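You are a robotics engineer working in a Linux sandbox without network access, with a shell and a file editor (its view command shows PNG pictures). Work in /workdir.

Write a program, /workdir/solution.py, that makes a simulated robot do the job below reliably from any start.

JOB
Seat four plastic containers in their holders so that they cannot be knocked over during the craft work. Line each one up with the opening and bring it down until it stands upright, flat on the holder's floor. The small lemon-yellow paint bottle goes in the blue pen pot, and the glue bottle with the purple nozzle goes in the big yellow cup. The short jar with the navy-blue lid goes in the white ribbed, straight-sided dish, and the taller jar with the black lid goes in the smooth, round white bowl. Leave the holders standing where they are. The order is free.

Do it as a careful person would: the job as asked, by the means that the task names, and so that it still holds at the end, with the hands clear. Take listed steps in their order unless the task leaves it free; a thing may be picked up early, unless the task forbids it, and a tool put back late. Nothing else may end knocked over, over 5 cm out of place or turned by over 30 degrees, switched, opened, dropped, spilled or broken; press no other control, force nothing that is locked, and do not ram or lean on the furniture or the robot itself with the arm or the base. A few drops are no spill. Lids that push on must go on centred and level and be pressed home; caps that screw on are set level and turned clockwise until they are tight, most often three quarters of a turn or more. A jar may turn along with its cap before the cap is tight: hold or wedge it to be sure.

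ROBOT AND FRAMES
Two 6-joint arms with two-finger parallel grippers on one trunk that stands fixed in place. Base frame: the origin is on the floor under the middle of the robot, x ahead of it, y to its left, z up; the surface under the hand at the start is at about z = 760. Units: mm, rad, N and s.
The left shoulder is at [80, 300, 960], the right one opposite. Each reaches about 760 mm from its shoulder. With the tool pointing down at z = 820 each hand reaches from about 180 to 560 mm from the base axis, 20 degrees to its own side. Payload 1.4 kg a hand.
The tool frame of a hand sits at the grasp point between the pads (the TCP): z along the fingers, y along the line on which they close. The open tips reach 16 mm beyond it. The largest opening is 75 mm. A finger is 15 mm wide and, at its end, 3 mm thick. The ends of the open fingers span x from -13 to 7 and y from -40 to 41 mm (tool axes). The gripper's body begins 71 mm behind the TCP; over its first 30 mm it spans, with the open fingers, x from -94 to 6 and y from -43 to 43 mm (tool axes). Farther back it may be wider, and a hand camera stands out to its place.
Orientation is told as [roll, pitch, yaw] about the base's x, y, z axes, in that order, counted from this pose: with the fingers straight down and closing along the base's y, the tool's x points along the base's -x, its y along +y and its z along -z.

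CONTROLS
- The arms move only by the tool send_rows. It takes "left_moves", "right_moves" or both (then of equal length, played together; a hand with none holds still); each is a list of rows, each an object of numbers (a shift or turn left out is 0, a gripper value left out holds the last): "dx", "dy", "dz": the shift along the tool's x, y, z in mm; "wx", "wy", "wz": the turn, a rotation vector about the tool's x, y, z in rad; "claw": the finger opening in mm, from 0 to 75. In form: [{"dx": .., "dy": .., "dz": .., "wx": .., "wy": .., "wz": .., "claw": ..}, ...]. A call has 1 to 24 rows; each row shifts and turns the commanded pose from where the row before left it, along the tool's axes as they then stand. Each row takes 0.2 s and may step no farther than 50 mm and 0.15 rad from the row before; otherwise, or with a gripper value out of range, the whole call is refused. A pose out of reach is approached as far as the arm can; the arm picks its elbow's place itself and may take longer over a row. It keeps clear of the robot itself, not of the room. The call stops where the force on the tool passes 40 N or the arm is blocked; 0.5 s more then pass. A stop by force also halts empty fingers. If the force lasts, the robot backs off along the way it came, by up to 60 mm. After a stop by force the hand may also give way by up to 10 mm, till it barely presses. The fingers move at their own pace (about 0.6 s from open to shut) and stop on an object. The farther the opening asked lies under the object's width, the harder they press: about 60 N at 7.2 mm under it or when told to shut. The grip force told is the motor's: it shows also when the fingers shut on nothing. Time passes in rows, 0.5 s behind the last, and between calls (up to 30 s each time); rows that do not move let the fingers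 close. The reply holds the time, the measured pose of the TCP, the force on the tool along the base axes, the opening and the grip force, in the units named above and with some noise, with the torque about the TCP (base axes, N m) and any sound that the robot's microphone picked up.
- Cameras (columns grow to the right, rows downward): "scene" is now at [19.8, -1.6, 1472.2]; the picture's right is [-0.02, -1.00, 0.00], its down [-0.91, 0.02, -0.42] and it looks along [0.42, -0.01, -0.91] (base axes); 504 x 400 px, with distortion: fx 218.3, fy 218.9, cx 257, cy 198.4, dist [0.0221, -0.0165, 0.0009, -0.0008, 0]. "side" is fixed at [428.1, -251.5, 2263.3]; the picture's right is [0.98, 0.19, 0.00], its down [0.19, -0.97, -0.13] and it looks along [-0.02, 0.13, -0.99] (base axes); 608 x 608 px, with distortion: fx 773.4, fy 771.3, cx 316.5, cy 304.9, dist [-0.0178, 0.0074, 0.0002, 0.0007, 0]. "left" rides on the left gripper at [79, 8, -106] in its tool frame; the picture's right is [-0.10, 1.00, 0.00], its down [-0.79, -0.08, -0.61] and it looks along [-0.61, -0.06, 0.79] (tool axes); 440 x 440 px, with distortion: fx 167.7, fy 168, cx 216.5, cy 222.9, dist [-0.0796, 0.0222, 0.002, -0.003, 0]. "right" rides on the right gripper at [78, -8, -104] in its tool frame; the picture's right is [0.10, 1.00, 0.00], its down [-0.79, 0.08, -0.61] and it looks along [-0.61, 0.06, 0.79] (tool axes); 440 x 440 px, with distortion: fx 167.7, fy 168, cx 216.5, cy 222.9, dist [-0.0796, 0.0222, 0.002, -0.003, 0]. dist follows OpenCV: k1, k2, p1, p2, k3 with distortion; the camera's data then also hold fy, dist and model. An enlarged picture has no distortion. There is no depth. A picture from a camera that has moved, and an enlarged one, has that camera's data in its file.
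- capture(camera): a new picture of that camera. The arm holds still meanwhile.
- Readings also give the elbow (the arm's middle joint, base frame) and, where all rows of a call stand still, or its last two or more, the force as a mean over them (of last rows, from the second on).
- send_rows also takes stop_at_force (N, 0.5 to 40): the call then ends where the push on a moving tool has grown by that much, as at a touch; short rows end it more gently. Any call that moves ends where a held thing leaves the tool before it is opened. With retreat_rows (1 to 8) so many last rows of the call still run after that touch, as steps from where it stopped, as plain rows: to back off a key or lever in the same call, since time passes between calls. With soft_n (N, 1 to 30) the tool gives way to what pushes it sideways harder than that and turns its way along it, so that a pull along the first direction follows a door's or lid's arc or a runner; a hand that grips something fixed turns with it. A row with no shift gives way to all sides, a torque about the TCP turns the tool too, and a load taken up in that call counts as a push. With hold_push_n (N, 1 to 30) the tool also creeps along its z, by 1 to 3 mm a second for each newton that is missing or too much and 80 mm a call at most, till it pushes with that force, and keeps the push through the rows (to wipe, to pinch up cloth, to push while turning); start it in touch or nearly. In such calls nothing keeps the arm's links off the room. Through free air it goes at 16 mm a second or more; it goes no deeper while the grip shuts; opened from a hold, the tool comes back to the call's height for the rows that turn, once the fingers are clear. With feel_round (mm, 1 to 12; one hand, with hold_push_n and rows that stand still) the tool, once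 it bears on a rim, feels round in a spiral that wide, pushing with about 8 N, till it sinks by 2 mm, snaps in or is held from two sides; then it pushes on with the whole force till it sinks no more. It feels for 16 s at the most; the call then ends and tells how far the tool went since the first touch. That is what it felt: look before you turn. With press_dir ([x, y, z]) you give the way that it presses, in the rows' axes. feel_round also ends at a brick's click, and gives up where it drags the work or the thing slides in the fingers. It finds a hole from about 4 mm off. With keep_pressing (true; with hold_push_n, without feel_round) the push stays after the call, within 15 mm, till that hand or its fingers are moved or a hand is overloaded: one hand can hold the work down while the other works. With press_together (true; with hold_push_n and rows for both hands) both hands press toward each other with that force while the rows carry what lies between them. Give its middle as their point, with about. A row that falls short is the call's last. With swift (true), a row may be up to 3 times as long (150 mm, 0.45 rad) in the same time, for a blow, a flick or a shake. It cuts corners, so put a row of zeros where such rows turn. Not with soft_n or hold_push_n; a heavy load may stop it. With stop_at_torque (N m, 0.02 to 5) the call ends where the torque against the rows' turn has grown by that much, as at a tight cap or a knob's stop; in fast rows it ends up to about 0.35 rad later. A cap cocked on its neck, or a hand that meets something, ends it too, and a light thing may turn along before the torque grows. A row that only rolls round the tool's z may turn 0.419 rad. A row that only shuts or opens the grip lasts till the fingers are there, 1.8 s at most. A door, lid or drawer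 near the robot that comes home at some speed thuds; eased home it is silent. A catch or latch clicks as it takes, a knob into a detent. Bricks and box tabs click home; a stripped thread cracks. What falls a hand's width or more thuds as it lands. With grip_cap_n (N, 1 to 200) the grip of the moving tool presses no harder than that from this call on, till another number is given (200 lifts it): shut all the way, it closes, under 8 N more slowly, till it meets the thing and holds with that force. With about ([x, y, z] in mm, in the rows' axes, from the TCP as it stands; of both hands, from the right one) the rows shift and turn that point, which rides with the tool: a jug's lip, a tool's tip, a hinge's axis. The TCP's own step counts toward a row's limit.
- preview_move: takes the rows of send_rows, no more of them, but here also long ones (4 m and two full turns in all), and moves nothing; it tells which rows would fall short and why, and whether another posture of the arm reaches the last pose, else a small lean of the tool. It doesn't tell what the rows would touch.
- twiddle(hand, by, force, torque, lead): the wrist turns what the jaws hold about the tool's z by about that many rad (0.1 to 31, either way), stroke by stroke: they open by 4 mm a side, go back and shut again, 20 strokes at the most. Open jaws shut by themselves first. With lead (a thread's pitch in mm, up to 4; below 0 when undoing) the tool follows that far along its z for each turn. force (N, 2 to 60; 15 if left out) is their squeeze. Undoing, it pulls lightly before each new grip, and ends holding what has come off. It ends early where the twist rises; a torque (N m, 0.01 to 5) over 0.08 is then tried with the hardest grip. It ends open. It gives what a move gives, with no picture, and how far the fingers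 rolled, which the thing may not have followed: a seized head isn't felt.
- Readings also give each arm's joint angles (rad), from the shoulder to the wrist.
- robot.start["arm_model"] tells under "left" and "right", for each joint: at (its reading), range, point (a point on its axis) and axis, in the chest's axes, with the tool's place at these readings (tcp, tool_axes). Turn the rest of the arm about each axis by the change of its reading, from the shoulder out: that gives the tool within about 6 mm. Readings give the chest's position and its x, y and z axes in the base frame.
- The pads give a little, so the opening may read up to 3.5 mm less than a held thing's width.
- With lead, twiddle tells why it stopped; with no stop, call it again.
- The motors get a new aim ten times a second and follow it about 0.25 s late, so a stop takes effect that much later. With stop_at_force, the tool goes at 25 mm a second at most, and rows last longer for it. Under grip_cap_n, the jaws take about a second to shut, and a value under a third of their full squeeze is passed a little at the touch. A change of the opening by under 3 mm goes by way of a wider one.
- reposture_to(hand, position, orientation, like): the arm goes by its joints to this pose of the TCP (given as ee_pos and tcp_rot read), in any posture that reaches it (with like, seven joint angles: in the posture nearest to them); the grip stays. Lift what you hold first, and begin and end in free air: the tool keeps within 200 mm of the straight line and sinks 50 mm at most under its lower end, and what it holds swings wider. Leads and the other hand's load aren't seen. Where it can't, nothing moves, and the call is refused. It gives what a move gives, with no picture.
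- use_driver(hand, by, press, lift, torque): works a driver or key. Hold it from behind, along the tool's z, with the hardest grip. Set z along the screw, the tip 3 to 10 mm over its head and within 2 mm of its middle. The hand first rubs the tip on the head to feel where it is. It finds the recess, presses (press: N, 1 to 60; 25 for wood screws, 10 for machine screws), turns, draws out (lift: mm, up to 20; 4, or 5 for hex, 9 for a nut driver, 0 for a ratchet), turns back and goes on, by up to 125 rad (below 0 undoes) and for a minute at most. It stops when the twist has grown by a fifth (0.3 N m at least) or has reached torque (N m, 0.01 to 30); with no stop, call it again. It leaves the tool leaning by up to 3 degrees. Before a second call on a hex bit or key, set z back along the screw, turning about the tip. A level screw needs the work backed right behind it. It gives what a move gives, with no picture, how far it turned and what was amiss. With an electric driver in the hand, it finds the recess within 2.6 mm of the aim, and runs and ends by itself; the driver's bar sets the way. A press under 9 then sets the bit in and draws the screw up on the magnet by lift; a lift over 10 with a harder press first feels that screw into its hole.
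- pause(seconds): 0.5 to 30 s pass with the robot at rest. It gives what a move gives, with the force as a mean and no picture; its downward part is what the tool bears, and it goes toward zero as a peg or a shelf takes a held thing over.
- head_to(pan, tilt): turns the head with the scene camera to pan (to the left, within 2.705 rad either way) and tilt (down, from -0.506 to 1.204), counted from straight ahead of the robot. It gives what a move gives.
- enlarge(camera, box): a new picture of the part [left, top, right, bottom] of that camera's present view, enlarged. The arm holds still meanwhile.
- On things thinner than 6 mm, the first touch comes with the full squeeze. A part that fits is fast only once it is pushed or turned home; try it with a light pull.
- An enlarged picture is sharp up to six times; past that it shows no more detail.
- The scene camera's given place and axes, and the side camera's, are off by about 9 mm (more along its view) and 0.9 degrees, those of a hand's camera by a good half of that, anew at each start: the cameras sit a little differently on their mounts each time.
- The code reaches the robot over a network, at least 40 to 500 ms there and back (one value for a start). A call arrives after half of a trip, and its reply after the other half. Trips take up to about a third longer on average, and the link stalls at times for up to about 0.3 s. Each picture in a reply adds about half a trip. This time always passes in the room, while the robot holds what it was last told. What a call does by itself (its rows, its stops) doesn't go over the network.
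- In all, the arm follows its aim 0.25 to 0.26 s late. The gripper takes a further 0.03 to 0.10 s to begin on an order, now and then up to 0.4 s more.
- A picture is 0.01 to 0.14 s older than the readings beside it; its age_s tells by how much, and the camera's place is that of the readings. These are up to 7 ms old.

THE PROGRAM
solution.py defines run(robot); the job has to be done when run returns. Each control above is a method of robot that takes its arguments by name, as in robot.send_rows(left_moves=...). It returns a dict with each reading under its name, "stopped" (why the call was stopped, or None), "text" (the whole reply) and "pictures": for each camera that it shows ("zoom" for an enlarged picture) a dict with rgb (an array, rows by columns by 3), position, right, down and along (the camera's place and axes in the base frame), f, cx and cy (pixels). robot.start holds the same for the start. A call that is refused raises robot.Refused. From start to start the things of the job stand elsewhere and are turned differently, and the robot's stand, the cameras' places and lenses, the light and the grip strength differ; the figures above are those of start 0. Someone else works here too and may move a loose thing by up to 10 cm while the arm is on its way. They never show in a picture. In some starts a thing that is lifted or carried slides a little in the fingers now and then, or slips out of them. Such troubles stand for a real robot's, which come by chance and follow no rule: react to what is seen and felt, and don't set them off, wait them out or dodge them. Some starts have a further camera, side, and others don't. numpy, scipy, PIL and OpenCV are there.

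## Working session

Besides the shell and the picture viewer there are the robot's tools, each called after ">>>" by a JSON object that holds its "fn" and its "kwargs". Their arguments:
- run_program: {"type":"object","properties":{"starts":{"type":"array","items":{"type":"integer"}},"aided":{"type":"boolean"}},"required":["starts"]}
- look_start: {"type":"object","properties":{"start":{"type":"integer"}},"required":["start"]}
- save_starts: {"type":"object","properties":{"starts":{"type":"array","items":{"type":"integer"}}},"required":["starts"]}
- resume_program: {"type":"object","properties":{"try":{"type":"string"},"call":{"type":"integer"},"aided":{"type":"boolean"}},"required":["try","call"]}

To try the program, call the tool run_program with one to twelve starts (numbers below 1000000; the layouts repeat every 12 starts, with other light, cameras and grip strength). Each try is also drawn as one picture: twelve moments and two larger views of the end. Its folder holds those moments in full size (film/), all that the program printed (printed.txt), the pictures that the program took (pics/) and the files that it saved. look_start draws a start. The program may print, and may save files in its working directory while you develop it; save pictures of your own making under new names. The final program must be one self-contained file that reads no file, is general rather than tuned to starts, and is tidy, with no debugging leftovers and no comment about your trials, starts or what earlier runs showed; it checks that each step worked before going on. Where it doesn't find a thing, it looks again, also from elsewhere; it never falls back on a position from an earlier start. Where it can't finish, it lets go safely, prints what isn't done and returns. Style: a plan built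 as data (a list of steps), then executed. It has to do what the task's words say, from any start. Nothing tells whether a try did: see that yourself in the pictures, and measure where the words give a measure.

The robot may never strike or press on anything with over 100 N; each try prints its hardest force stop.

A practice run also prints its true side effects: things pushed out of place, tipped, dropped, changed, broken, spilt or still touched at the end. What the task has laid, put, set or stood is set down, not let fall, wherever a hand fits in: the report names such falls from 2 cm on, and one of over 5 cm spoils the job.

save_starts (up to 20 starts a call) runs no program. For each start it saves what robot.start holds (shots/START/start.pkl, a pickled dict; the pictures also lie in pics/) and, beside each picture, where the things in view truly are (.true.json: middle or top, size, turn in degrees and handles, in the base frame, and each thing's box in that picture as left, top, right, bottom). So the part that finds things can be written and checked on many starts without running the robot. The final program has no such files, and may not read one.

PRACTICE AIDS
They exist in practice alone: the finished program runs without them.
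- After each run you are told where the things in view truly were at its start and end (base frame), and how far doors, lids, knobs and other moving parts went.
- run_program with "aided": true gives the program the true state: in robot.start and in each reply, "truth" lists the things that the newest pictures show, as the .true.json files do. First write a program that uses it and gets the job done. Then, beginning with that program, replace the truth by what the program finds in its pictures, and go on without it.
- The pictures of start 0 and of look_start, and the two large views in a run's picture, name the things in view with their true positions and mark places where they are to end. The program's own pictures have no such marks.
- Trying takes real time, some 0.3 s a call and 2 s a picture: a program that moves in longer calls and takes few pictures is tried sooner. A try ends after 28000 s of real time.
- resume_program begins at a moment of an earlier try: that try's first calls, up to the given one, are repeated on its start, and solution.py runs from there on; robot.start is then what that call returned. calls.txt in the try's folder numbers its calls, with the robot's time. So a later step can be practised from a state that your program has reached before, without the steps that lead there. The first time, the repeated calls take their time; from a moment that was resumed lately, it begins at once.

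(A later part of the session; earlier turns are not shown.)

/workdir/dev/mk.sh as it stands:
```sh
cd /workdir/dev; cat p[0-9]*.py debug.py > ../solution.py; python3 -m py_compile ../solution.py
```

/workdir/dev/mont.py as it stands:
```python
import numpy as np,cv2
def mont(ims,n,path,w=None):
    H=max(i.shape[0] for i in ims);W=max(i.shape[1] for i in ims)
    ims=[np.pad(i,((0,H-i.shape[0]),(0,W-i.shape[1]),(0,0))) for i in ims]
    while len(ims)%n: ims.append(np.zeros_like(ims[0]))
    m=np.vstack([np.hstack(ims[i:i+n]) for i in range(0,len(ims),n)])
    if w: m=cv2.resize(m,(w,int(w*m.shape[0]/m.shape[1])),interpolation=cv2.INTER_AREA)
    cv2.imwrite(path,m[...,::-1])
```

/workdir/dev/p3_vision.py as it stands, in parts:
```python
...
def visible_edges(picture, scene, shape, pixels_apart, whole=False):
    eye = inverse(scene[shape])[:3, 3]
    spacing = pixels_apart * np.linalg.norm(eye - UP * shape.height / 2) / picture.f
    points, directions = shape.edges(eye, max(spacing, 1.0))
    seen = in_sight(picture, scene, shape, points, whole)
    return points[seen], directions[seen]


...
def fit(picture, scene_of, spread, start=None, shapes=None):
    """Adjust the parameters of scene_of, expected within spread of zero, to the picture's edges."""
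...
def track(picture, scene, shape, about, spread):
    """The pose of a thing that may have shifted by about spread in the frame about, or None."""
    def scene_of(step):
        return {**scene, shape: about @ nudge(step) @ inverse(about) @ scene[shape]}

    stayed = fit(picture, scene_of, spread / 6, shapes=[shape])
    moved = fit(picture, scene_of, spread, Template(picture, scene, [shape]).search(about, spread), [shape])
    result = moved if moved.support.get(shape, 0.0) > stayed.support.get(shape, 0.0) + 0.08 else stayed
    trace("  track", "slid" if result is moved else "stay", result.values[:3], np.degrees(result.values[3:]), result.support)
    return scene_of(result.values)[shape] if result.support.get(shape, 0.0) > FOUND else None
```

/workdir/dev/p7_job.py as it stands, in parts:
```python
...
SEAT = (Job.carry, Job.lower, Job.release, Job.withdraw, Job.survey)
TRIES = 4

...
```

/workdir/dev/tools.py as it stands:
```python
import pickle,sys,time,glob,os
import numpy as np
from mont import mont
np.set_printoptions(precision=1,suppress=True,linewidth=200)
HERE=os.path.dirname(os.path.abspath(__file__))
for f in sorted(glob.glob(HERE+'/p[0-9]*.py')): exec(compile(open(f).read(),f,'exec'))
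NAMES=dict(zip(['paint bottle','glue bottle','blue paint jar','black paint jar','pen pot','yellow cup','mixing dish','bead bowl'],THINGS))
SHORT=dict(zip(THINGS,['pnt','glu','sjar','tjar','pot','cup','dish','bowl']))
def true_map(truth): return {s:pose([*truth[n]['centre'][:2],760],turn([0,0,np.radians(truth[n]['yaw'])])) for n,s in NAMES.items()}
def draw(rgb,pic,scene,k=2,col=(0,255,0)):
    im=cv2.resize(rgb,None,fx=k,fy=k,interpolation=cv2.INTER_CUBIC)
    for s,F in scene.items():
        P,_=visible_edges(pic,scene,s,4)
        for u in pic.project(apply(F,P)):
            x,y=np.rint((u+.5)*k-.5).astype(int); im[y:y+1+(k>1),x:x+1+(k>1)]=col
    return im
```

```bash
cd /workdir/runs; awk '/^\[118\]/{f=1} f' 011_start0/trace.txt | grep -v "table\|survey\|  at " | cut -c1-130; echo; awk '/^\[56\]/{f=1} /^\[68\]/{f=0} f' 011_start6/trace.txt | grep -v "table\|survey\|  at " | cut -c1-130; cat ../dev/ov.py; cat ../dev/replay.py
```

```text
[118]  closed 56.10 60.10
[118] LIFT sjar
[119]       TRUE sjar [432.0, 129.0, 814.0] 0
[120]   track slid [-1.7  1.   3.7] [-0.2 -0.8 -0.1] sjar=0.69
[120] CARRY sjar
[121]       TRUE sjar [547.0, 77.0, 866.0] 1
[122]   track stay [ 0.2 -0.  -0.2] [ 0.   0.2 -0. ] sjar=0.59
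[123]       TRUE sjar [546.0, 77.0, 847.0] 0
[123]    edge [ 1.2 -1.2  1.8] [-0.1 -0.6  0.1] 2.46 [ -1.7  -3.1   2.8 -10.3   2.5  -0.2]
[124]   track stay [ 0.2 -0.  -0.2] [ 0.   0.1 -0. ] sjar=0.60
[124]  miss [ 0.4 -2.3  2. ] [-0.  -0.5  0.1] 2.83 56.10
[124] LOWER sjar
[125]       TRUE sjar [546.0, 77.0, 815.0] 0
[125]    edge [ 1.1 -0.4  2.4] [-0.2 -0.2 -0.1] 1.85 [-0.7 -1.5 -6.2  4.2  3.4 -1.5]
[126]   track slid [ 2.5  0.6 -3.2] [-0.1  0.7 -0.1] sjar=0.75
[126]  miss [-1.4  1.1  2.9] [-0.1  0.5 -0.1] 2.67 56.10
[127]       TRUE sjar [548.0, 76.0, 799.0] 0
[127]   probe 8.00 [ 0.  -0.7  9.8] [0.  0.1 1.5]
[128]       TRUE sjar [549.0, 76.0, 796.0] 0
[128]   probe 5.00 [ 1.  -0.9  7.1] [ 1.3 -0.1  0.7]
[129]       TRUE sjar [551.0, 75.0, 796.0] 1
[129]   probe 2.00 [ 3.  -1.9  7.2] [0.6 0.2 1.4]
[130]       TRUE sjar [550.0, 75.0, 796.0] 1
[130]   press [ 2.3 -1.2  6.9] [-5.1  2.5  0.3]
[131]       TRUE sjar [550.0, 76.0, 796.0] 1
[132]   track stay [ 0.1  0.  -0.1] [-0.   0.1  0. ] sjar=0.84
[132]   rest [ 3.  -2.2  6.1] 0.32 [-6.3  2.9  0.7]
[132] RELEASE sjar
[133]       TRUE sjar [550.0, 76.0, 796.0] 0
[135]   track stay [ 0.   0.5 -0.4] [-0.1  0.2  0. ] sjar=0.68
[135]   seat [ 4.1 -1.8  5.7] 0.45
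[135] WITHDRAW sjar
[138] SURVEY sjar

[56]       TRUE pnt [600.0, -156.0, 873.0] 0
[56]   track stay [-0.1  0.   0.1] [-0.   0.3  0. ] pnt=0.81
[56]  miss [0.8 0.7 2.8] [-0.1  0.   0.1] 1.79 24.30
[57]       TRUE pnt [601.0, -156.0, 824.0] 0
[57]    edge [0.9 1.4 0.5] [0.1 0.  0. ] 1.57 [  2.7   4.6 -10.5   6.8  -2.6   2.1]
[58]   track stay [ 0.1  0.  -0. ] [ 0.   0.4 -0. ] pnt=0.75
[58]  miss [ 1.   0.4 -1. ] [0.  0.3 0.1] 0.73 24.30
[59]       TRUE pnt [601.0, -156.0, 811.0] 0
[59]   probe 4.00 [-0.3  0.9  4.4] [-4.9 -1.6  0.4]
[60]       TRUE pnt [602.0, -156.0, 811.0] 1
[60]   probe 1.00 [1.8 0.8 4.5] [-1.5 -0.3  0.7]
[61]       TRUE pnt [606.0, -155.0, 811.0] 1
[61]   probe -2.00 [6.2 1.9 4.7] [1.1 0.3 2.2]
[62]       TRUE pnt [606.0, -155.0, 811.0] 2
[62]   press [6.1 3.1 4.8] [-0.9 -0.9  0.9]
[63]       TRUE pnt [606.0, -155.0, 811.0] 1
[64]   track slid [-0.1 -0.  -0.5] [ 0.1 -2.  -0. ] pnt=0.97
[64]   rest [9.5 2.9 6. ] 3.45 [ 0.9 -0.4  0.4]
[64] RELEASE pnt
[65]       TRUE pnt [607.0, -152.0, 810.0] 0
[67]   track stay [0. 0. 0.] [ 0.   0.3 -0. ] pnt=0.78
[67]   seat [8.9 5.1 6. ] 3.15
[67] WITHDRAW pnt
[70] SURVEY pnt
[74] CHOOSE_GRIP tjar
[74] grip left [35.  0.  0.] 3.06
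[74] APPROACH tjar
[77]    edge [-0.6 -0.4 -1. ] [-0.2  0.1 -0.3] 0.91 [-2.7  0.9  2.6 -1.5  5.4 -7.6]
[78]  miss [-0.8  1.  -0.3] [-0.2  0.4 -0.4] 1.29 75.00
[78] GRASP tjar
[79]    edge [-0.1  0.1 -1.3] [ 0.1  0.4 -0.2] 0.68 [ 1.6  6.3 -4.7  4.9 -2.3 -2.9]
[80]  miss [ 0.1  0.2 -1.3] [ 0.   0.3 -0.2] 0.72 75.00
[81]  closed 61.90 53.60
[81] LIFT tjar
[82]       TRUE tjar [440.0, 307.0, 829.0] 0
[83]   track stay [-0.1  0.1 -0.3] [-0.3 -0.1  0.2] tjar=0.69
[83] CARRY tjar
[84]       TRUE tjar [606.0, 360.0, 883.0] 1
[85]   track stay [0.3 0.1 0.1] [-0.  -0.3  0. ] tjar=0.67
[86]       TRUE tjar [604.0, 360.0, 868.0] 0
[86]    edge [ 1.3 -0.4  3.8] [ 0.  -0.9  0.3] 3.29 [ -1.5 -10.9   9.3 -13.7   0.7   3.6]
[87]       TRUE tjar [603.0, 360.0, 866.0] 0
[87]    edge [ 0.3 -0.8  2.1] [-0.1 -0.1  0.2] 1.29 [-2.4 -1.9 -4.2  3.9  2.6  1.3]
[88]   track stay [ 0.1  0.1 -0.2] [ 0. -0. -0.] tjar=0.77
[88]  miss [ 0.3 -0.8  2.2] [-0.1 -0.1  0.2] 1.33 61.90
[88] LOWER tjar
[89]       TRUE tjar [603.0, 360.0, 834.0] 0
[89]    edge [ 0.4 -0.5  0.8] [-0.1 -0.2  0.2] 0.91 [-2.  -2.7  3.2 -4.7  2.6  1.9]
[90]   track stay [ 0.   0.1 -0.1] [ 0. -0. -0.] tjar=0.79
[90]  miss [ 0.8 -0.   0.5] [-0.  -0.2  0.2] 1.05 61.90
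[91]       TRUE tjar [603.0, 360.0, 819.0] 0
[91]   probe 14.00 [ 0.9  0.2 13.8] [ 0.1 -0.1  0.7]
[92]       TRUE tjar [603.0, 360.0, 818.0] 0
[92]   probe 11.00 [ 1.1  0.3 13.3] [-1.6 -0.5 -1.5]
[93]   probe 8.00 [ 1.5  0.3 12.9] [2.7 0.3 2.5]
[94]   press [ 0.8 -0.3 12.7] [1.  0.  2.3]
[96]   track stay [ 0.1  0.  -0.1] [ 0.   0.1 -0. ] tjar=0.77
[96]   rest [ 1.1  0.5 13.6] 0.36 [0.2 0.5 0.3]
[96] RELEASE tjar
[99]   track stay [0.  0.1 0.2] [-0.   0.2  0. ] tjar=0.81
[99]   seat [ 0.8  0.3 13.8] 0.23
[99] WITHDRAW tjar
[101] SURVEY tjar
[105] CHOOSE_GRIP sjar
[105] grip left [40.  0.  0.] 4.63
[105] APPROACH sjar
[108]    edge [-1.5 -0.4 -2.4] [-0.1  0.3 -0.1] 1.99 [-3.2  3.4  3.3 -1.4  4.5 -4.8]
[109]  miss [-1.1  1.  -2.3] [-0.2  0.4 -0.1] 1.97 75.00
[109] GRASP sjar
[110]    edge [ 0.3 -0.7 -1.4] [0.2 0.4 0. ] 1.01 [ 0.1  7.2 -8.5  7.9 -3.5  0.9]
[111]  miss [ 1.  -0.1 -1.6] [0.2 0.4 0. ] 1.24 75.00
[112]  closed 56.00 52.80
[112] LIFT sjar
[113]       TRUE sjar [481.0, 130.0, 811.0] 0
[114]   track stay [-0.1 -0.  -0.2] [-0.  -0.1  0. ] sjar=0.63
[114] CARRY sjar
[115]       TRUE sjar [477.0, 117.0, 788.0] 0
[115]       STOP stopped in row 8 (left hand): the held thing left the tool; the commanded pose is now the measured one
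[115] TROUBLE the jar with the navy-blue lid slipped out of the fingers
[115] LET_GO sjar
[117] WITHDRAW sjar
[119] SURVEY sjar
[123] CHOOSE_GRIP sjar
[123] grip left [40.  0.  0.] 4.63
[123] APPROACH sjar
[126]    edge [0.3 1.2 2.7] [-0.2 -0.3 -0. ] 1.81 [ 1.9 -8.3  2.3  1.6  1.6  1.1]
[127]  miss [1.2 2.4 2.4] [-0.2 -0.3 -0. ] 2.97 75.00
[127] GRASP sjar
[128]    edge [0.2 0.6 1.7] [-0.  -0.2 -0. ] 1.07 [ 1.3 -5.4  1.5  1.2  0.   1. ]
[129]  miss [1.6 2.2 1.6] [-0.1 -0.1 -0.1] 2.85 75.00
[130]    edge [1.4 1.2 1.4] [-0.1 -0.1 -0.3] 1.99 [ 4.  -1.7 -3.5  3.7 -0.4 -1.3]
[131]    edge [0.6 0.7 0.4] [ 0.  -0.3 -0.1] 0.95 [ 2.7 -1.7  3.7 -6.5 -2.2  0.7]
[132]  miss [1.1 1.6 0.1] [ 0.  -0.2 -0.2] 1.91 75.00
[133]       TRUE sjar [478.0, 118.0, 788.0] 0
[133]  closed 56.00 52.10
[133] LIFT sjar
[134]       TRUE sjar [478.0, 117.0, 813.0] 0
[135]   track stay [-0.9  0.1  0.2] [-0.1 -1.   0. ] sjar=0.59
[135] CARRY sjar
[136]       TRUE sjar [547.0, 84.0, 789.0] 90
[136]       STOP stopped in row 13 (left hand): the held thing left the tool; the commanded pose is now the measured one
[136] TROUBLE the jar with the navy-blue lid slipped out of the fingers
[136] LET_GO sjar
[138] WITHDRAW sjar
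[141] SURVEY sjar
[145] CHOOSE_GRIP sjar
[145] grip left [40.  0.  0.] 4.63
[145] APPROACH sjar
[147]   relocated sjar None
[147] TROUBLE the jar with the navy-blue lid is not where it was
[147] LET_GO sjar
[149] WITHDRAW sjar
[151] SURVEY sjar
[155] CHOOSE_GRIP sjar
[155] grip left [40.  0.  0.] 4.63
[155] APPROACH sjar
[157]   relocated sjar None
[157] TROUBLE the jar with the navy-blue lid is not where it was
[157] LET_GO sjar
[159] WITHDRAW sjar
[161] SURVEY sjar
[165] CHOOSE_GRIP sjar
[165] grip left [40.  0.  0.] 4.63
[165] APPROACH sjar
[167]   relocated sjar None
[167] TROUBLE the jar with the navy-blue lid is not where it was
# ov.py run call... : overlays of logged fits
from tools import *
S={v:k for k,v in SHORT.items()}
ims=[]
for a in sys.argv[1:]:
    if not a.isdigit(): st,L,F=pickle.load(open(glob.glob(f'../runs/{a}/log.pkl')[0],'rb'));continue
    shot=L[int(a)-1][2]['pictures']['zoom'];pic=Picture(shot);f=[f for f in F if f[0]==int(a)]
    ims.append(draw(shot['rgb'],pic,{S[k]:v for k,v in f[-1][2].items()} if f else {},3)[:1000,200:1120])
mont(ims,min(len(ims),3),'../v/a.png',min(len(ims),3)*560 if len(ims)>2 else None)
# replay.py [-v] run... : run the present perception over a log and compare with the truth
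from tools import *
V='-v' in sys.argv
def _f(a):
    if isinstance(a,Shape): return SHORT[a]
    if isinstance(a,dict): return ' '.join(f'{_f(k)}={_f(v)}' for k,v in a.items())
    return '%.2f'%a if isinstance(a,(float,np.floating)) else str(a)
FITS=[]
def trace(*a):
    if V: print(i+1,*map(_f,a))
def trace_fit(picture,scene,support,held=None):
    if scene: FITS.append((shot,picture.free,{SHORT[s]:v for s,v in scene.items()},{**{SHORT[s]:v for s,v in support.items()},'held':SHORT.get(held),'truth':{SHORT[s]:T[n] for n,s in NAMES.items()}}))
import tools; tools.trace=trace; tools.trace_fit=trace_fit
for run in [a for a in sys.argv[1:] if a[0]!='-']:
    st,L,_=pickle.load(open(f'../runs/{run}/log.pkl','rb'))
    class R:
        start=st
        def head_to(**k): pass
        def enlarge(**k): return Q.pop(0)
    job=Job(R);T={t['name']:t for t in st['truth']};arms={a.name:a for a in job.arms};tm=[]
    for i,(n,k,r) in enumerate(L):
        T.update({t['name']:t for t in r.get('truth',[])})
        if n=='head_to':
            Q=[l[2] for l in L[i+1:i+4]];shot=mosaic([q['pictures']['zoom'] for q in Q]);shot['rgb']=shot['rgb'].round().astype(np.uint8)
            t0=time.time();job.table.survey_from(k['pan'],k['tilt'],sorted(set(THINGS)-{a.load for a in job.arms},key=lambda s:-s.height*s.radius));print('survey %.1fs'%(time.time()-t0))
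        elif n=='send_rows':
            arm=arms[[h for h in arms if h+'_moves' in k][0]];arm.state=r;claw=k[arm.name+'_moves'][0].get('claw')
            if claw==0:
                c=min(HOLDER_OF,key=lambda c:apart(job.places[c],arm.tool()));arm.load=c;arm.load_pose=inverse(arm.tool())@job.places.pop(c)
            elif claw and arm.load: job.places[arm.load]=arm.tool()@arm.load_pose;arm.load=None
        elif n=='enlarge' and k['camera']!='scene':
            arm=arms[k['camera']];Q=[r];shot=r['pictures']['zoom']
            if k['box'][1]>50: arm.find_mount();continue
            t0=time.time();pic=arm.picture();Fingers(arm.opening()).blank_out(pic,arm.mount)
            try:
                if arm.load: job.table.see_load(arm,pic)
            except Trouble as e: print(e)
            su=job.table.see_things(arm,pic);tm.append(time.time()-t0)
            if arm.load:
                c=arm.load;h=HOLDER_OF[c];N={v:k for k,v in NAMES.items()};F=arm.tool()@arm.load_pose
                e=apply(F,UP*T[N[c]]['size'][2]/2)-job.places[h][:3,3]*[1,1,0]-(np.array(T[N[c]]['centre'])-np.array(T[N[h]]['centre'])*[1,1,0])
                print(i+1,SHORT[c],'h %3.0f'%(F[2,3]-760),'err',e,'lean %.1f true %d'%(np.degrees(lean(F)),T[N[c]]['tilt']),'sup %.2f'%su.get(h,0),np.degrees(arm.slack[3:]))
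    print('look %.2fs'%np.mean(tm))
pickle.dump(FITS,open('rep.pkl','wb'))
```

```bash
cd /workdir/dev; cat tools.py; python3 ov.py 011_start0 120 126 011_start2 60
```

```text
import pickle,sys,time,glob,os
import numpy as np
from mont import mont
np.set_printoptions(precision=1,suppress=True,linewidth=200)
HERE=os.path.dirname(os.path.abspath(__file__))
for f in sorted(glob.glob(HERE+'/p[0-9]*.py')): exec(compile(open(f).read(),f,'exec'))
NAMES=dict(zip(['paint bottle','glue bottle','blue paint jar','black paint jar','pen pot','yellow cup','mixing dish','bead bowl'],THINGS))
SHORT=dict(zip(THINGS,['pnt','glu','sjar','tjar','pot','cup','dish','bowl']))
def true_map(truth): return {s:pose([*truth[n]['centre'][:2],760],turn([0,0,np.radians(truth[n]['yaw'])])) for n,s in NAMES.items()}
def draw(rgb,pic,scene,k=2,col=(0,255,0)):
    im=cv2.resize(rgb,None,fx=k,fy=k,interpolation=cv2.INTER_CUBIC)
    for s,F in scene.items():
        P,_=visible_edges(pic,scene,s,4)
        for u in pic.project(apply(F,P)):
            x,y=np.rint((u+.5)*k-.5).astype(int); im[y:y+1+(k>1),x:x+1+(k>1)]=col
    return im
```

View /workdir/v/a.png

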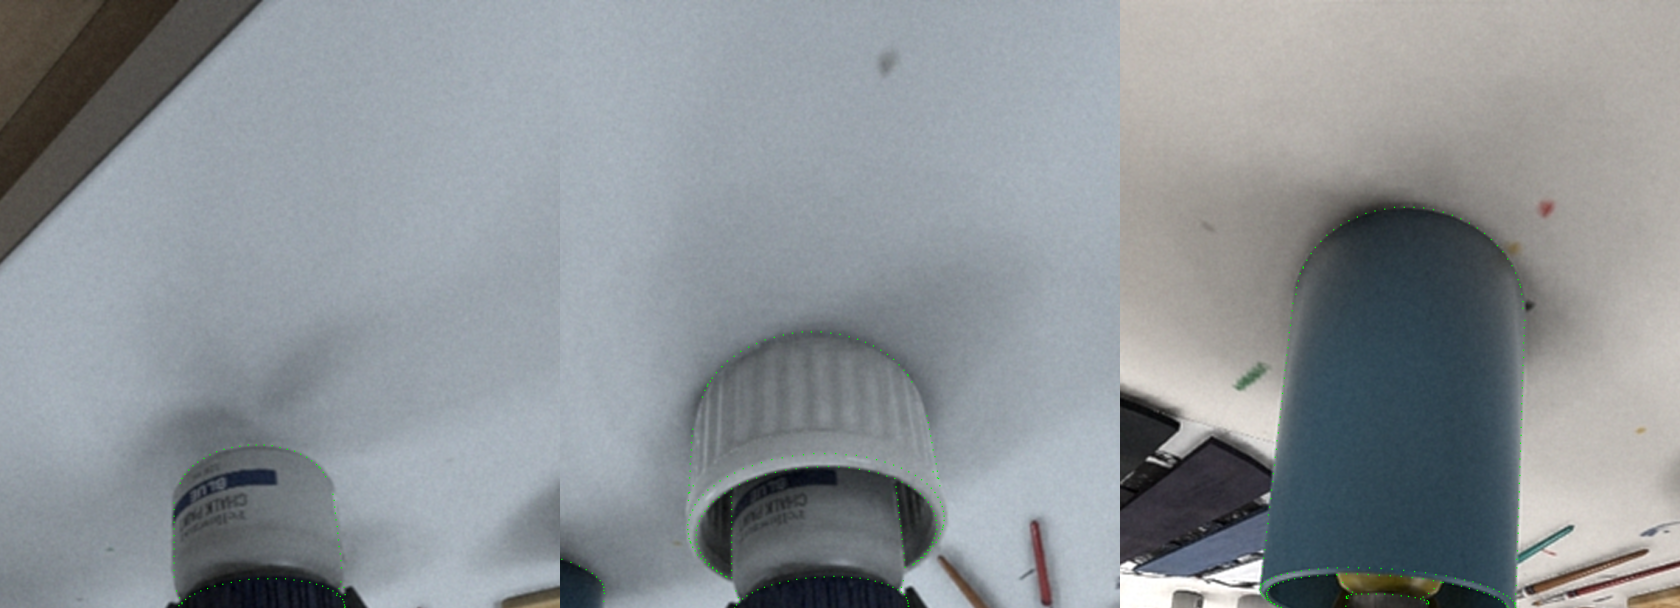

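```bash
cd /workdir/dev; sed -i 's/\[:1000,200:1120\]/[int(os.environ.get("Y0",0)):,int(os.environ.get("X0",0)):1344-int(os.environ.get("X0",0))]/' ov.py; Y0=680 X0=260 python3 ov.py 011_start0 120 126 011_start2 60
```

```text
(no output)
```

View /workdir/v/a.png

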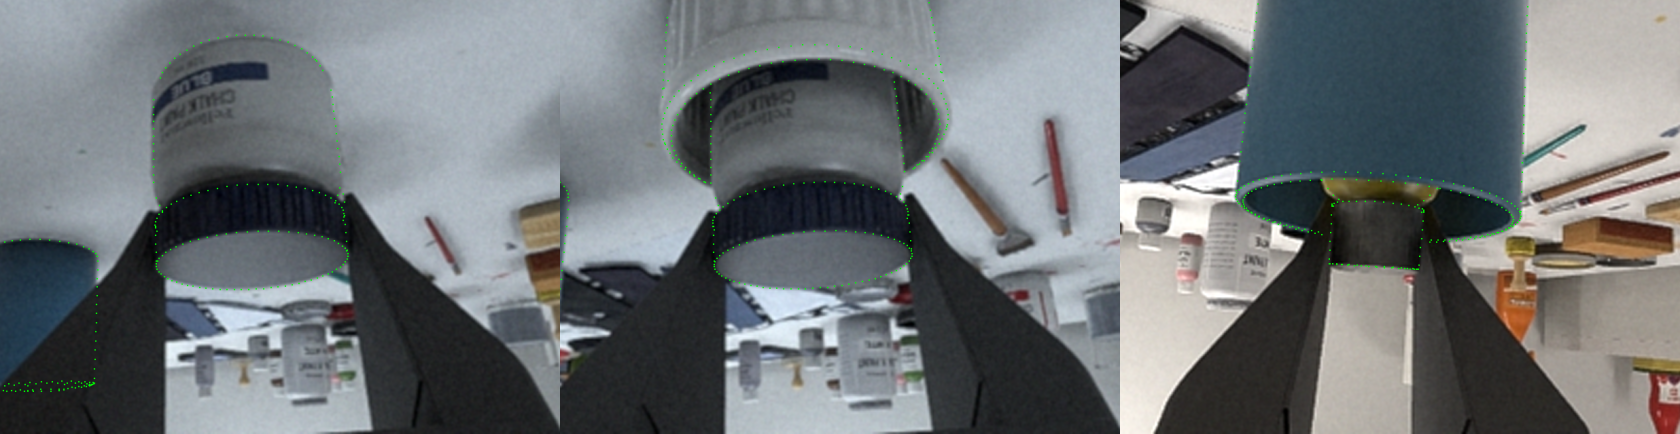

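```bash
cd /workdir/dev; python3 - <<'E'
s=open('p3_vision.py').read()
s=s.replace('''    stayed = fit(picture, scene_of, spread / 6, shapes=[shape])
''','''    count = len(visible_edges(picture, scene, shape, 3)[0])
    if count < 25:
        return scene[shape]
    stayed = fit(picture, scene_of, spread / 6, shapes=[shape])
''').replace("stayed.support.get(shape, 0.0) + 0.08 else","stayed.support.get(shape, 0.0) + 0.1 + 8 / count else").replace("result.support)\n    return scene_of","result.support, stayed.support, count)\n    return scene_of")
open('p3_vision.py','w').write(s)
s=open('p7_job.py').read()
s=s.replace("TRIES = 4","TRIES = 2")
open('p7_job.py','w').write(s)
E
sh mk.sh
```

```text
(no output)
```

>>> {"fn": "run_program", "kwargs": {"starts": [5,7,8,9,10,11,14,15], "aided": true}}

```text
start 5: the program ran to its end; ended at 279 s after 143 calls; force stops 0; side effects: none; picture: runs/012_start5/film.png
truly, at the start (base frame, mm): paint bottle middle [399.0, -18.0, 806.0], turned -168.0 degrees; pen pot middle [529.0, -35.0, 809.0], turned 70.0 degrees; blue paint jar middle [430.0, 130.0, 788.0], turned -90.0 degrees; mixing dish middle [562.0, 111.0, 783.0], turned -118.0 degrees; glue bottle middle [386.0, -239.0, 847.0], turned -89.0 degrees; yellow cup middle [475.0, -354.0, 835.0], turned -177.0 degrees; black paint jar middle [445.0, 328.0, 804.0], turned -141.0 degrees; bead bowl middle [568.0, 299.0, 785.0], turned 4.0 degrees; black paint lid middle [445.0, 328.0, 845.0], turned -141.0 degrees; blue paint lid middle [430.0, 130.0, 813.0], turned -90.0 degrees; bottle cap middle [399.0, -18.0, 848.0], turned -168.0 degrees; small wooden heart middle [679.0, 410.0, 763.0], turned -80.0 degrees; pine plaque middle [730.0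, 270.0, 766.0], turned -90.0 degrees; wooden star middle [743.0, 476.0, 763.0], turned -70.0 degrees; fine brush middle [749.0, 141.0, 764.0], turned -2.0 degrees; wooden tag middle [810.0, 420.0, 763.0], turned -102.0 degrees
truly, at the end (base frame, mm): paint bottle middle [531.0, -35.0, 810.0], turned -178.0 degrees; pen pot middle [529.0, -35.0, 809.0], turned 70.0 degrees; blue paint jar middle [562.0, 110.0, 796.0], turned -87.0 degrees; mixing dish middle [562.0, 111.0, 783.0], turned -118.0 degrees; glue bottle middle [476.0, -355.0, 883.0], turned -107.0 degrees; yellow cup middle [477.0, -355.0, 835.0], turned -177.0 degrees; black paint jar middle [568.0, 299.0, 818.0], turned -146.0 degrees; bead bowl middle [568.0, 299.0, 785.0], turned 4.0 degrees

start 7: the program ran to its end; ended at 243 s after 139 calls; force stops 0; side effects: none; picture: runs/012_start7/film.png
truly, at the start (base frame, mm): paint bottle middle [439.0, 24.0, 806.0], turned -50.0 degrees; pen pot middle [522.0, -175.0, 809.0], turned 173.0 degrees; blue paint jar middle [430.0, 130.0, 788.0], turned -90.0 degrees; mixing dish middle [570.0, 113.0, 783.0], turned -44.0 degrees; glue bottle middle [413.0, -216.0, 847.0], turned -176.0 degrees; yellow cup middle [515.0, -359.0, 835.0], turned -44.0 degrees; black paint jar middle [416.0, 317.0, 804.0], turned 64.0 degrees; bead bowl middle [601.0, 273.0, 785.0], turned 98.0 degrees; black paint lid middle [416.0, 317.0, 845.0], turned 64.0 degrees; blue paint lid middle [430.0, 130.0, 813.0], turned -90.0 degrees; bottle cap middle [439.0, 24.0, 848.0], turned -51.0 degrees; small wooden heart middle [679.0, 410.0, 763.0], turned -80.0 degrees; pine plaque middle [730.0, 270.0, 766.0], turned -90.0 degrees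; wooden star middle [743.0, 476.0, 763.0], turned -70.0 degrees; fine brush middle [749.0, 141.0, 764.0], turned -2.0 degrees; slatted wooden heart middle [829.0, -218.0, 764.0], turned 154.0 degrees
truly, at the end (base frame, mm): paint bottle middle [528.0, -175.0, 810.0], turned -76.0 degrees; pen pot middle [522.0, -175.0, 809.0], turned 173.0 degrees; blue paint jar middle [574.0, 112.0, 796.0], turned -85.0 degrees; mixing dish middle [570.0, 113.0, 783.0], turned -44.0 degrees; glue bottle middle [520.0, -360.0, 884.0], turned 163.0 degrees; yellow cup middle [522.0, -360.0, 835.0], turned -45.0 degrees; black paint jar middle [601.0, 273.0, 818.0], turned 59.0 degrees; bead bowl middle [601.0, 273.0, 785.0], turned 98.0 degrees

start 8: the program ran to its end; ended at 246 s after 140 calls; force stops 0; side effects: none; picture: runs/012_start8/film.png
truly, at the start (base frame, mm): paint bottle middle [561.0, 46.0, 806.0], turned -157.0 degrees; pen pot middle [483.0, -67.0, 809.0], turned -44.0 degrees; blue paint jar middle [430.0, 180.0, 788.0], turned -90.0 degrees; mixing dish middle [550.0, 159.0, 783.0], turned -15.0 degrees; glue bottle middle [412.0, 35.0, 847.0], turned -15.0 degrees; yellow cup middle [527.0, -252.0, 835.0], turned 58.0 degrees; black paint jar middle [402.0, 345.0, 804.0], turned 144.0 degrees; bead bowl middle [543.0, 421.0, 785.0], turned 102.0 degrees; black paint lid middle [402.0, 345.0, 845.0], turned 144.0 degrees; blue paint lid middle [430.0, 180.0, 813.0], turned -90.0 degrees; bottle cap middle [561.0, 46.0, 848.0], turned -157.0 degrees; small wooden heart middle [679.0, 460.0, 763.0], turned -80.0 degrees; pine plaque middle [730.0, 320.0, 766.0], turned -90.0 degrees; fine brush middle [749.0, 191.0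, 764.0], turned -2.0 degrees; wooden star middle [743.0, 526.0, 763.0], turned -70.0 degrees; wide brush middle [760.0, 146.0, 765.0], turned 2.0 degrees
truly, at the end (base frame, mm): paint bottle middle [489.0, -72.0, 810.0], turned -170.0 degrees; pen pot middle [483.0, -67.0, 809.0], turned -44.0 degrees; blue paint jar middle [553.0, 158.0, 796.0], turned -88.0 degrees; mixing dish middle [550.0, 159.0, 783.0], turned -15.0 degrees; glue bottle middle [531.0, -251.0, 883.0], turned -53.0 degrees; yellow cup middle [532.0, -251.0, 835.0], turned 58.0 degrees; black paint jar middle [543.0, 421.0, 818.0], turned 151.0 degrees; bead bowl middle [543.0, 421.0, 785.0], turned 102.0 degrees; black paint lid middle [543.0, 421.0, 859.0], turned 151.0 degrees

start 9: the program ran to its end; ended at 235 s after 136 calls; force stops 0; side effects: none; picture: runs/012_start9/film.png
truly, at the start (base frame, mm): paint bottle middle [454.0, 39.0, 806.0], turned 167.0 degrees; pen pot middle [503.0, -84.0, 809.0], turned -159.0 degrees; blue paint jar middle [430.0, 180.0, 788.0], turned -90.0 degrees; mixing dish middle [561.0, 43.0, 783.0], turned 91.0 degrees; glue bottle middle [497.0, -193.0, 847.0], turned 52.0 degrees; yellow cup middle [514.0, -344.0, 835.0], turned -111.0 degrees; black paint jar middle [440.0, 444.0, 804.0], turned 134.0 degrees; bead bowl middle [444.0, 302.0, 785.0], turned 101.0 degrees; blue paint lid middle [430.0, 180.0, 813.0], turned -90.0 degrees; black paint lid middle [440.0, 444.0, 845.0], turned 134.0 degrees; bottle cap middle [454.0, 39.0, 848.0], turned 167.0 degrees; small wooden heart middle [679.0, 460.0, 763.0], turned -80.0 degrees; pine plaque middle [730.0, 320.0, 766.0], turned -90.0 degrees; fine brush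 middle [749.0, 191.0, 764.0], turned -2.0 degrees; wooden star middle [743.0, 526.0, 763.0], turned -70.0 degrees; wide brush middle [760.0, 146.0, 765.0], turned 2.0 degrees
truly, at the end (base frame, mm): paint bottle middle [510.0, -81.0, 810.0], turned 151.0 degrees; pen pot middle [503.0, -84.0, 809.0], turned -159.0 degrees; blue paint jar middle [562.0, 44.0, 796.0], turned -118.0 degrees; mixing dish middle [561.0, 43.0, 783.0], turned 91.0 degrees; glue bottle middle [515.0, -345.0, 883.0], turned 33.0 degrees; yellow cup middle [515.0, -344.0, 835.0], turned -112.0 degrees; black paint jar middle [444.0, 302.0, 818.0], turned 113.0 degrees; bead bowl middle [444.0, 302.0, 785.0], turned 101.0 degrees; black paint lid middle [444.0, 301.0, 859.0], turned 113.0 degrees

start 10: the program ran to its end; ended at 250 s after 145 calls; force stops 0; side effects: none; picture: runs/012_start10/film.png
truly, at the start (base frame, mm): paint bottle middle [446.0, 20.0, 806.0], turned -152.0 degrees; pen pot middle [599.0, -116.0, 809.0], turned 164.0 degrees; blue paint jar middle [480.0, 130.0, 788.0], turned -90.0 degrees; mixing dish middle [595.0, 69.0, 783.0], turned -174.0 degrees; glue bottle middle [462.0, -124.0, 847.0], turned -125.0 degrees; yellow cup middle [466.0, -295.0, 835.0], turned -9.0 degrees; black paint jar middle [458.0, 283.0, 804.0], turned -21.0 degrees; bead bowl middle [595.0, 237.0, 785.0], turned 20.0 degrees; black paint lid middle [458.0, 283.0, 845.0], turned -21.0 degrees; blue paint lid middle [480.0, 130.0, 813.0], turned -90.0 degrees; bottle cap middle [446.0, 20.0, 848.0], turned -152.0 degrees; small wooden heart middle [729.0, 410.0, 763.0], turned -80.0 degrees; pine plaque middle [780.0, 270.0, 766.0], turned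 -90.0 degrees; wooden star middle [793.0, 476.0, 763.0], turned -70.0 degrees
truly, at the end (base frame, mm): paint bottle middle [604.0, -114.0, 810.0], turned -173.0 degrees; pen pot middle [599.0, -116.0, 809.0], turned 164.0 degrees; blue paint jar middle [596.0, 65.0, 796.0], turned -90.0 degrees; mixing dish middle [595.0, 69.0, 783.0], turned -174.0 degrees; glue bottle middle [467.0, -295.0, 883.0], turned -147.0 degrees; yellow cup middle [468.0, -295.0, 835.0], turned -10.0 degrees; black paint jar middle [595.0, 237.0, 818.0], turned -25.0 degrees; bead bowl middle [595.0, 237.0, 785.0], turned 20.0 degrees

start 11: the program ran to its end; ended at 252 s after 142 calls; force stops 0; side effects: none; picture: runs/012_start11/film.png
truly, at the start (base frame, mm): paint bottle middle [393.0, -36.0, 806.0], turned 156.0 degrees; pen pot middle [535.0, -67.0, 809.0], turned -29.0 degrees; blue paint jar middle [430.0, 130.0, 788.0], turned -90.0 degrees; mixing dish middle [544.0, 56.0, 783.0], turned -70.0 degrees; glue bottle middle [403.0, -256.0, 847.0], turned -31.0 degrees; yellow cup middle [537.0, -286.0, 835.0], turned -173.0 degrees; black paint jar middle [427.0, 382.0, 804.0], turned 3.0 degrees; bead bowl middle [603.0, 286.0, 785.0], turned -96.0 degrees; black paint lid middle [427.0, 382.0, 845.0], turned 3.0 degrees; blue paint lid middle [430.0, 130.0, 813.0], turned -90.0 degrees; bottle cap middle [393.0, -36.0, 848.0], turned 156.0 degrees; small wooden heart middle [679.0, 410.0, 763.0], turned -80.0 degrees; pine plaque middle [730.0, 270.0, 766.0], turned -90.0 degrees; wooden star middle [743.0, 476.0, 763.0], turned -70.0 degrees; fine brush middle [749.0, 141.0, 764.0], turned -2.0 degrees; wooden tag middle [810.0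, 420.0, 763.0], turned -102.0 degrees
truly, at the end (base frame, mm): paint bottle middle [542.0, -65.0, 810.0], turned 144.0 degrees; pen pot middle [535.0, -67.0, 809.0], turned -29.0 degrees; blue paint jar middle [547.0, 55.0, 796.0], turned -92.0 degrees; mixing dish middle [544.0, 56.0, 783.0], turned -70.0 degrees; glue bottle middle [539.0, -286.0, 883.0], turned -37.0 degrees; yellow cup middle [539.0, -286.0, 835.0], turned -173.0 degrees; black paint jar middle [603.0, 286.0, 818.0], turned -11.0 degrees; bead bowl middle [603.0, 286.0, 785.0], turned -96.0 degrees

start 14: the program ran to its end; ended at 252 s after 139 calls; force stops 0; side effects: none; picture: runs/012_start14/film.png
truly, at the start (base frame, mm): paint bottle middle [531.0, -54.0, 806.0], turned -102.0 degrees; pen pot middle [618.0, -137.0, 809.0], turned 177.0 degrees; blue paint jar middle [480.0, 130.0, 788.0], turned -90.0 degrees; mixing dish middle [600.0, 87.0, 783.0], turned -127.0 degrees; glue bottle middle [427.0, -143.0, 847.0], turned 141.0 degrees; yellow cup middle [581.0, -336.0, 835.0], turned -60.0 degrees; black paint jar middle [491.0, 310.0, 804.0], turned -88.0 degrees; bead bowl middle [622.0, 241.0, 785.0], turned -76.0 degrees; black paint lid middle [491.0, 310.0, 845.0], turned -88.0 degrees; blue paint lid middle [480.0, 130.0, 813.0], turned -90.0 degrees; bottle cap middle [531.0, -54.0, 848.0], turned -102.0 degrees; small wooden heart middle [729.0, 410.0, 763.0], turned -80.0 degrees; pine plaque middle [780.0, 270.0, 766.0], turned -90.0 degrees; wooden star middle [793.0, 476.0, 763.0], turned -70.0 degrees
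truly, at the end (base frame, mm): paint bottle middle [623.0, -136.0, 810.0], turned -114.0 degrees; pen pot middle [618.0, -137.0, 809.0], turned 177.0 degrees; blue paint jar middle [599.0, 89.0, 796.0], turned -90.0 degrees; mixing dish middle [600.0, 87.0, 783.0], turned -127.0 degrees; glue bottle middle [582.0, -337.0, 883.0], turned 114.0 degrees; yellow cup middle [582.0, -337.0, 835.0], turned -59.0 degrees; black paint jar middle [622.0, 241.0, 818.0], turned -96.0 degrees; bead bowl middle [622.0, 241.0, 785.0], turned -76.0 degrees

start 15: the program ran to its end; ended at 241 s after 143 calls; force stops 0; side effects: none; picture: runs/012_start15/film.png
truly, at the start (base frame, mm): paint bottle middle [441.0, 8.0, 806.0], turned -36.0 degrees; pen pot middle [592.0, -109.0, 809.0], turned 48.0 degrees; blue paint jar middle [480.0, 130.0, 788.0], turned -90.0 degrees; mixing dish middle [624.0, 110.0, 783.0], turned -127.0 degrees; glue bottle middle [573.0, -228.0, 847.0], turned -148.0 degrees; yellow cup middle [549.0, -379.0, 835.0], turned -173.0 degrees; black paint jar middle [481.0, 395.0, 804.0], turned -51.0 degrees; bead bowl middle [487.0, 269.0, 785.0], turned -175.0 degrees; black paint lid middle [481.0, 395.0, 845.0], turned -51.0 degrees; blue paint lid middle [480.0, 130.0, 813.0], turned -90.0 degrees; bottle cap middle [441.0, 8.0, 848.0], turned -36.0 degrees; small wooden heart middle [729.0, 410.0, 763.0], turned -80.0 degrees; pine plaque middle [780.0, 270.0, 766.0], turned -90.0 degrees; wooden star middle [793.0, 476.0, 763.0], turned -70.0 degrees
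truly, at the end (base frame, mm): paint bottle middle [595.0, -108.0, 810.0], turned -57.0 degrees; pen pot middle [592.0, -109.0, 809.0], turned 48.0 degrees; blue paint jar middle [626.0, 110.0, 796.0], turned -86.0 degrees; mixing dish middle [624.0, 110.0, 783.0], turned -127.0 degrees; glue bottle middle [550.0, -379.0, 883.0], turned -164.0 degrees; yellow cup middle [551.0, -379.0, 835.0], turned -172.0 degrees; black paint jar middle [487.0, 269.0, 818.0], turned -68.0 degrees; bead bowl middle [487.0, 269.0, 785.0], turned -175.0 degrees
```

```bash
cd /workdir/runs; for r in 012_*; do echo == $r; grep -E "track slid|relocated|TROUBLE|STOP|TEXT" $r/trace.txt | cut -c1-130;  grep "track stay" $r/trace.txt | awk '{ if ($0 ~ /\[ *-?[01]\.[0-9]* +-?0\.[0-9]* +-?[01]\.[0-9]* *\] \[ *-?0\.[0-9]* +-?[01]\.[0-9]* +-?[01]\.[0-9]* *\]/) next; print}' | cut -c1-120; done; cat 012_*/trace.txt | grep "  seat" | awk '{print $NF}' | sort -n | tail -8 | tr '\n' ' '
```

```text
== 012_start10
== 012_start11
[117]   track slid [-2.7 -1.8  3.6] [ 0.  -0.8  0.3] sjar=0.66 sjar=0.48 174
[124]   track slid [ 2.3 -0.  -3. ] [ 0.   0.6 -0. ] sjar=0.82 sjar=0.65 134
== 012_start14
== 012_start15
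[20]   track slid [4.5 0.  4.6] [-0.3  0.3 -0.2] glu=0.76 glu=0.40 265
[54]   track slid [ 3.8 -0.3  3. ] [-0.2  0.8  0.2] pnt=0.77 pnt=0.39 193
[116]   track slid [14.   0.3 13.6] [ 0.2  0.8 -0.2] sjar=0.66 sjar=0.36 165
== 012_start5
[122]   relocated dish [560.9  80.7 760. ]
== 012_start7
[55]   track slid [ 0.4 -1.8 -1.5] [-0.6 -0.8  0.7] pnt=0.78 pnt=0.62 194
== 012_start8
[33]   relocated pot None
== 012_start9
1.03 1.05 1.08 1.11 1.21 1.31 1.38 1.87 
```

```bash
cd /workdir/runs; awk '/^\[112\]/{f=1} /^\[138\]/{f=0} f' 012_start15/trace.txt | grep -v "table\|survey\|  at \|edge" | cut -c1-130;  awk '/^\[15\]/{f=1} /^\[23\]/{f=0} f' 012_start15/trace.txt | grep -v "table\|survey\|  at \|edge" | cut -c1-130; grep "STOP\|stopped" 012_start15/calls.txt | head -3; cd ../dev;  Y0=480 X0=260 python3 ov.py 012_start15 20 54 116
```

```text
[113]  miss [-0.1  0.3 -0.8] [-0.1  0.3 -0. ] 0.52 74.90
[114]  closed 56.00 57.60
[114] LIFT sjar
[115]       TRUE sjar [478.0, 130.0, 792.0] 1
[116]   track slid [14.   0.3 13.6] [ 0.2  0.8 -0.2] sjar=0.66 sjar=0.36 165
[116] CARRY sjar
[117]       TRUE sjar [624.0, 106.0, 864.0] 1
[118]   track stay [ 0.   0.  -0.1] [-0.1 -0.2  0. ] sjar=0.59 sjar=0.59 213
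[119]       TRUE sjar [624.0, 110.0, 845.0] 1
[120]   track stay [0.  0.  0.1] [ 0.   0.1 -0. ] sjar=0.61 sjar=0.61 212
[120]  miss [ 1.4 -0.2  2.1] [-0.  -0.7 -0.2] 2.59 53.90
[120] LOWER sjar
[121]       TRUE sjar [625.0, 110.0, 812.0] 0
[123]       TRUE sjar [619.0, 113.0, 809.0] 1
[124]       TRUE sjar [625.0, 111.0, 814.0] 0
[125]       TRUE sjar [626.0, 111.0, 814.0] 0
[125]   track stay [ 0.1  0.  -0.2] [-0.   0.3  0. ] sjar=0.75 sjar=0.75 182
[125]  miss [ 2.7 -0.   2.5] [-0.1 -0.2  0. ] 3.14 53.90
[126]       TRUE sjar [623.0, 112.0, 809.0] 0
[127]   track stay [ 0.1  0.  -0.1] [ 0.  0. -0.] sjar=0.78 sjar=0.78 176
[127]  miss [ 1.1  0.6 -1.9] [-0.2  0.3  0.1] 1.58 53.90
[128]       TRUE sjar [624.0, 111.0, 799.0] 0
[128]   probe 8.00 [1.  0.2 9.9] [ 0.1 -0.5  0.8]
[129]       TRUE sjar [624.0, 111.0, 797.0] 1
[129]   probe 5.00 [1.7 0.  7.6] [ 1.1 -0.4  0.3]
[130]       TRUE sjar [626.0, 110.0, 796.0] 1
[130]   probe 2.00 [ 3.7 -0.7  7.2] [1.4 0.6 0.1]
[131]       TRUE sjar [626.0, 111.0, 796.0] 1
[131]   press [ 3.6 -0.5  6.6] [ 0.  -0.1  0.9]
[133]   track stay [ 0.1 -0.  -0.3] [ 0.   0.4 -0. ] sjar=0.70 sjar=0.70 158
[133]   rest [ 4.2 -0.3  7.5] 0.49 [ 5.8 -1.4  1. ]
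[133] RELEASE sjar
[134]       TRUE sjar [626.0, 110.0, 796.0] 0
[136]   track stay [ 0.1  0.  -0.1] [ 0.2  0.5 -0. ] sjar=0.67 sjar=0.67 164
[136]   seat [3.8 0.4 7.4] 0.23
[136] WITHDRAW sjar
[139] SURVEY sjar
[15]  miss [-1.3 -0.8 -0.1] [-0.1  0.3  0.1] 1.52 74.90
[16]       TRUE glu [573.0, -228.0, 848.0] 0
[16]  closed 28.70 58.20
[16] LIFT glu
[17]       TRUE glu [574.0, -228.0, 870.0] 0
[18]   track stay [-0.1  0.1 -0.1] [ 0.1 -0.1  0. ] glu=0.76 glu=0.76 266
[18] CARRY glu
[19]       TRUE glu [547.0, -375.0, 1019.0] 0
[20]   track slid [4.5 0.  4.6] [-0.3  0.3 -0.2] glu=0.76 glu=0.40 265
[21]       TRUE glu [550.0, -380.0, 1008.0] 0
[22]       TRUE glu [549.0, -380.0, 1008.0] 0
```

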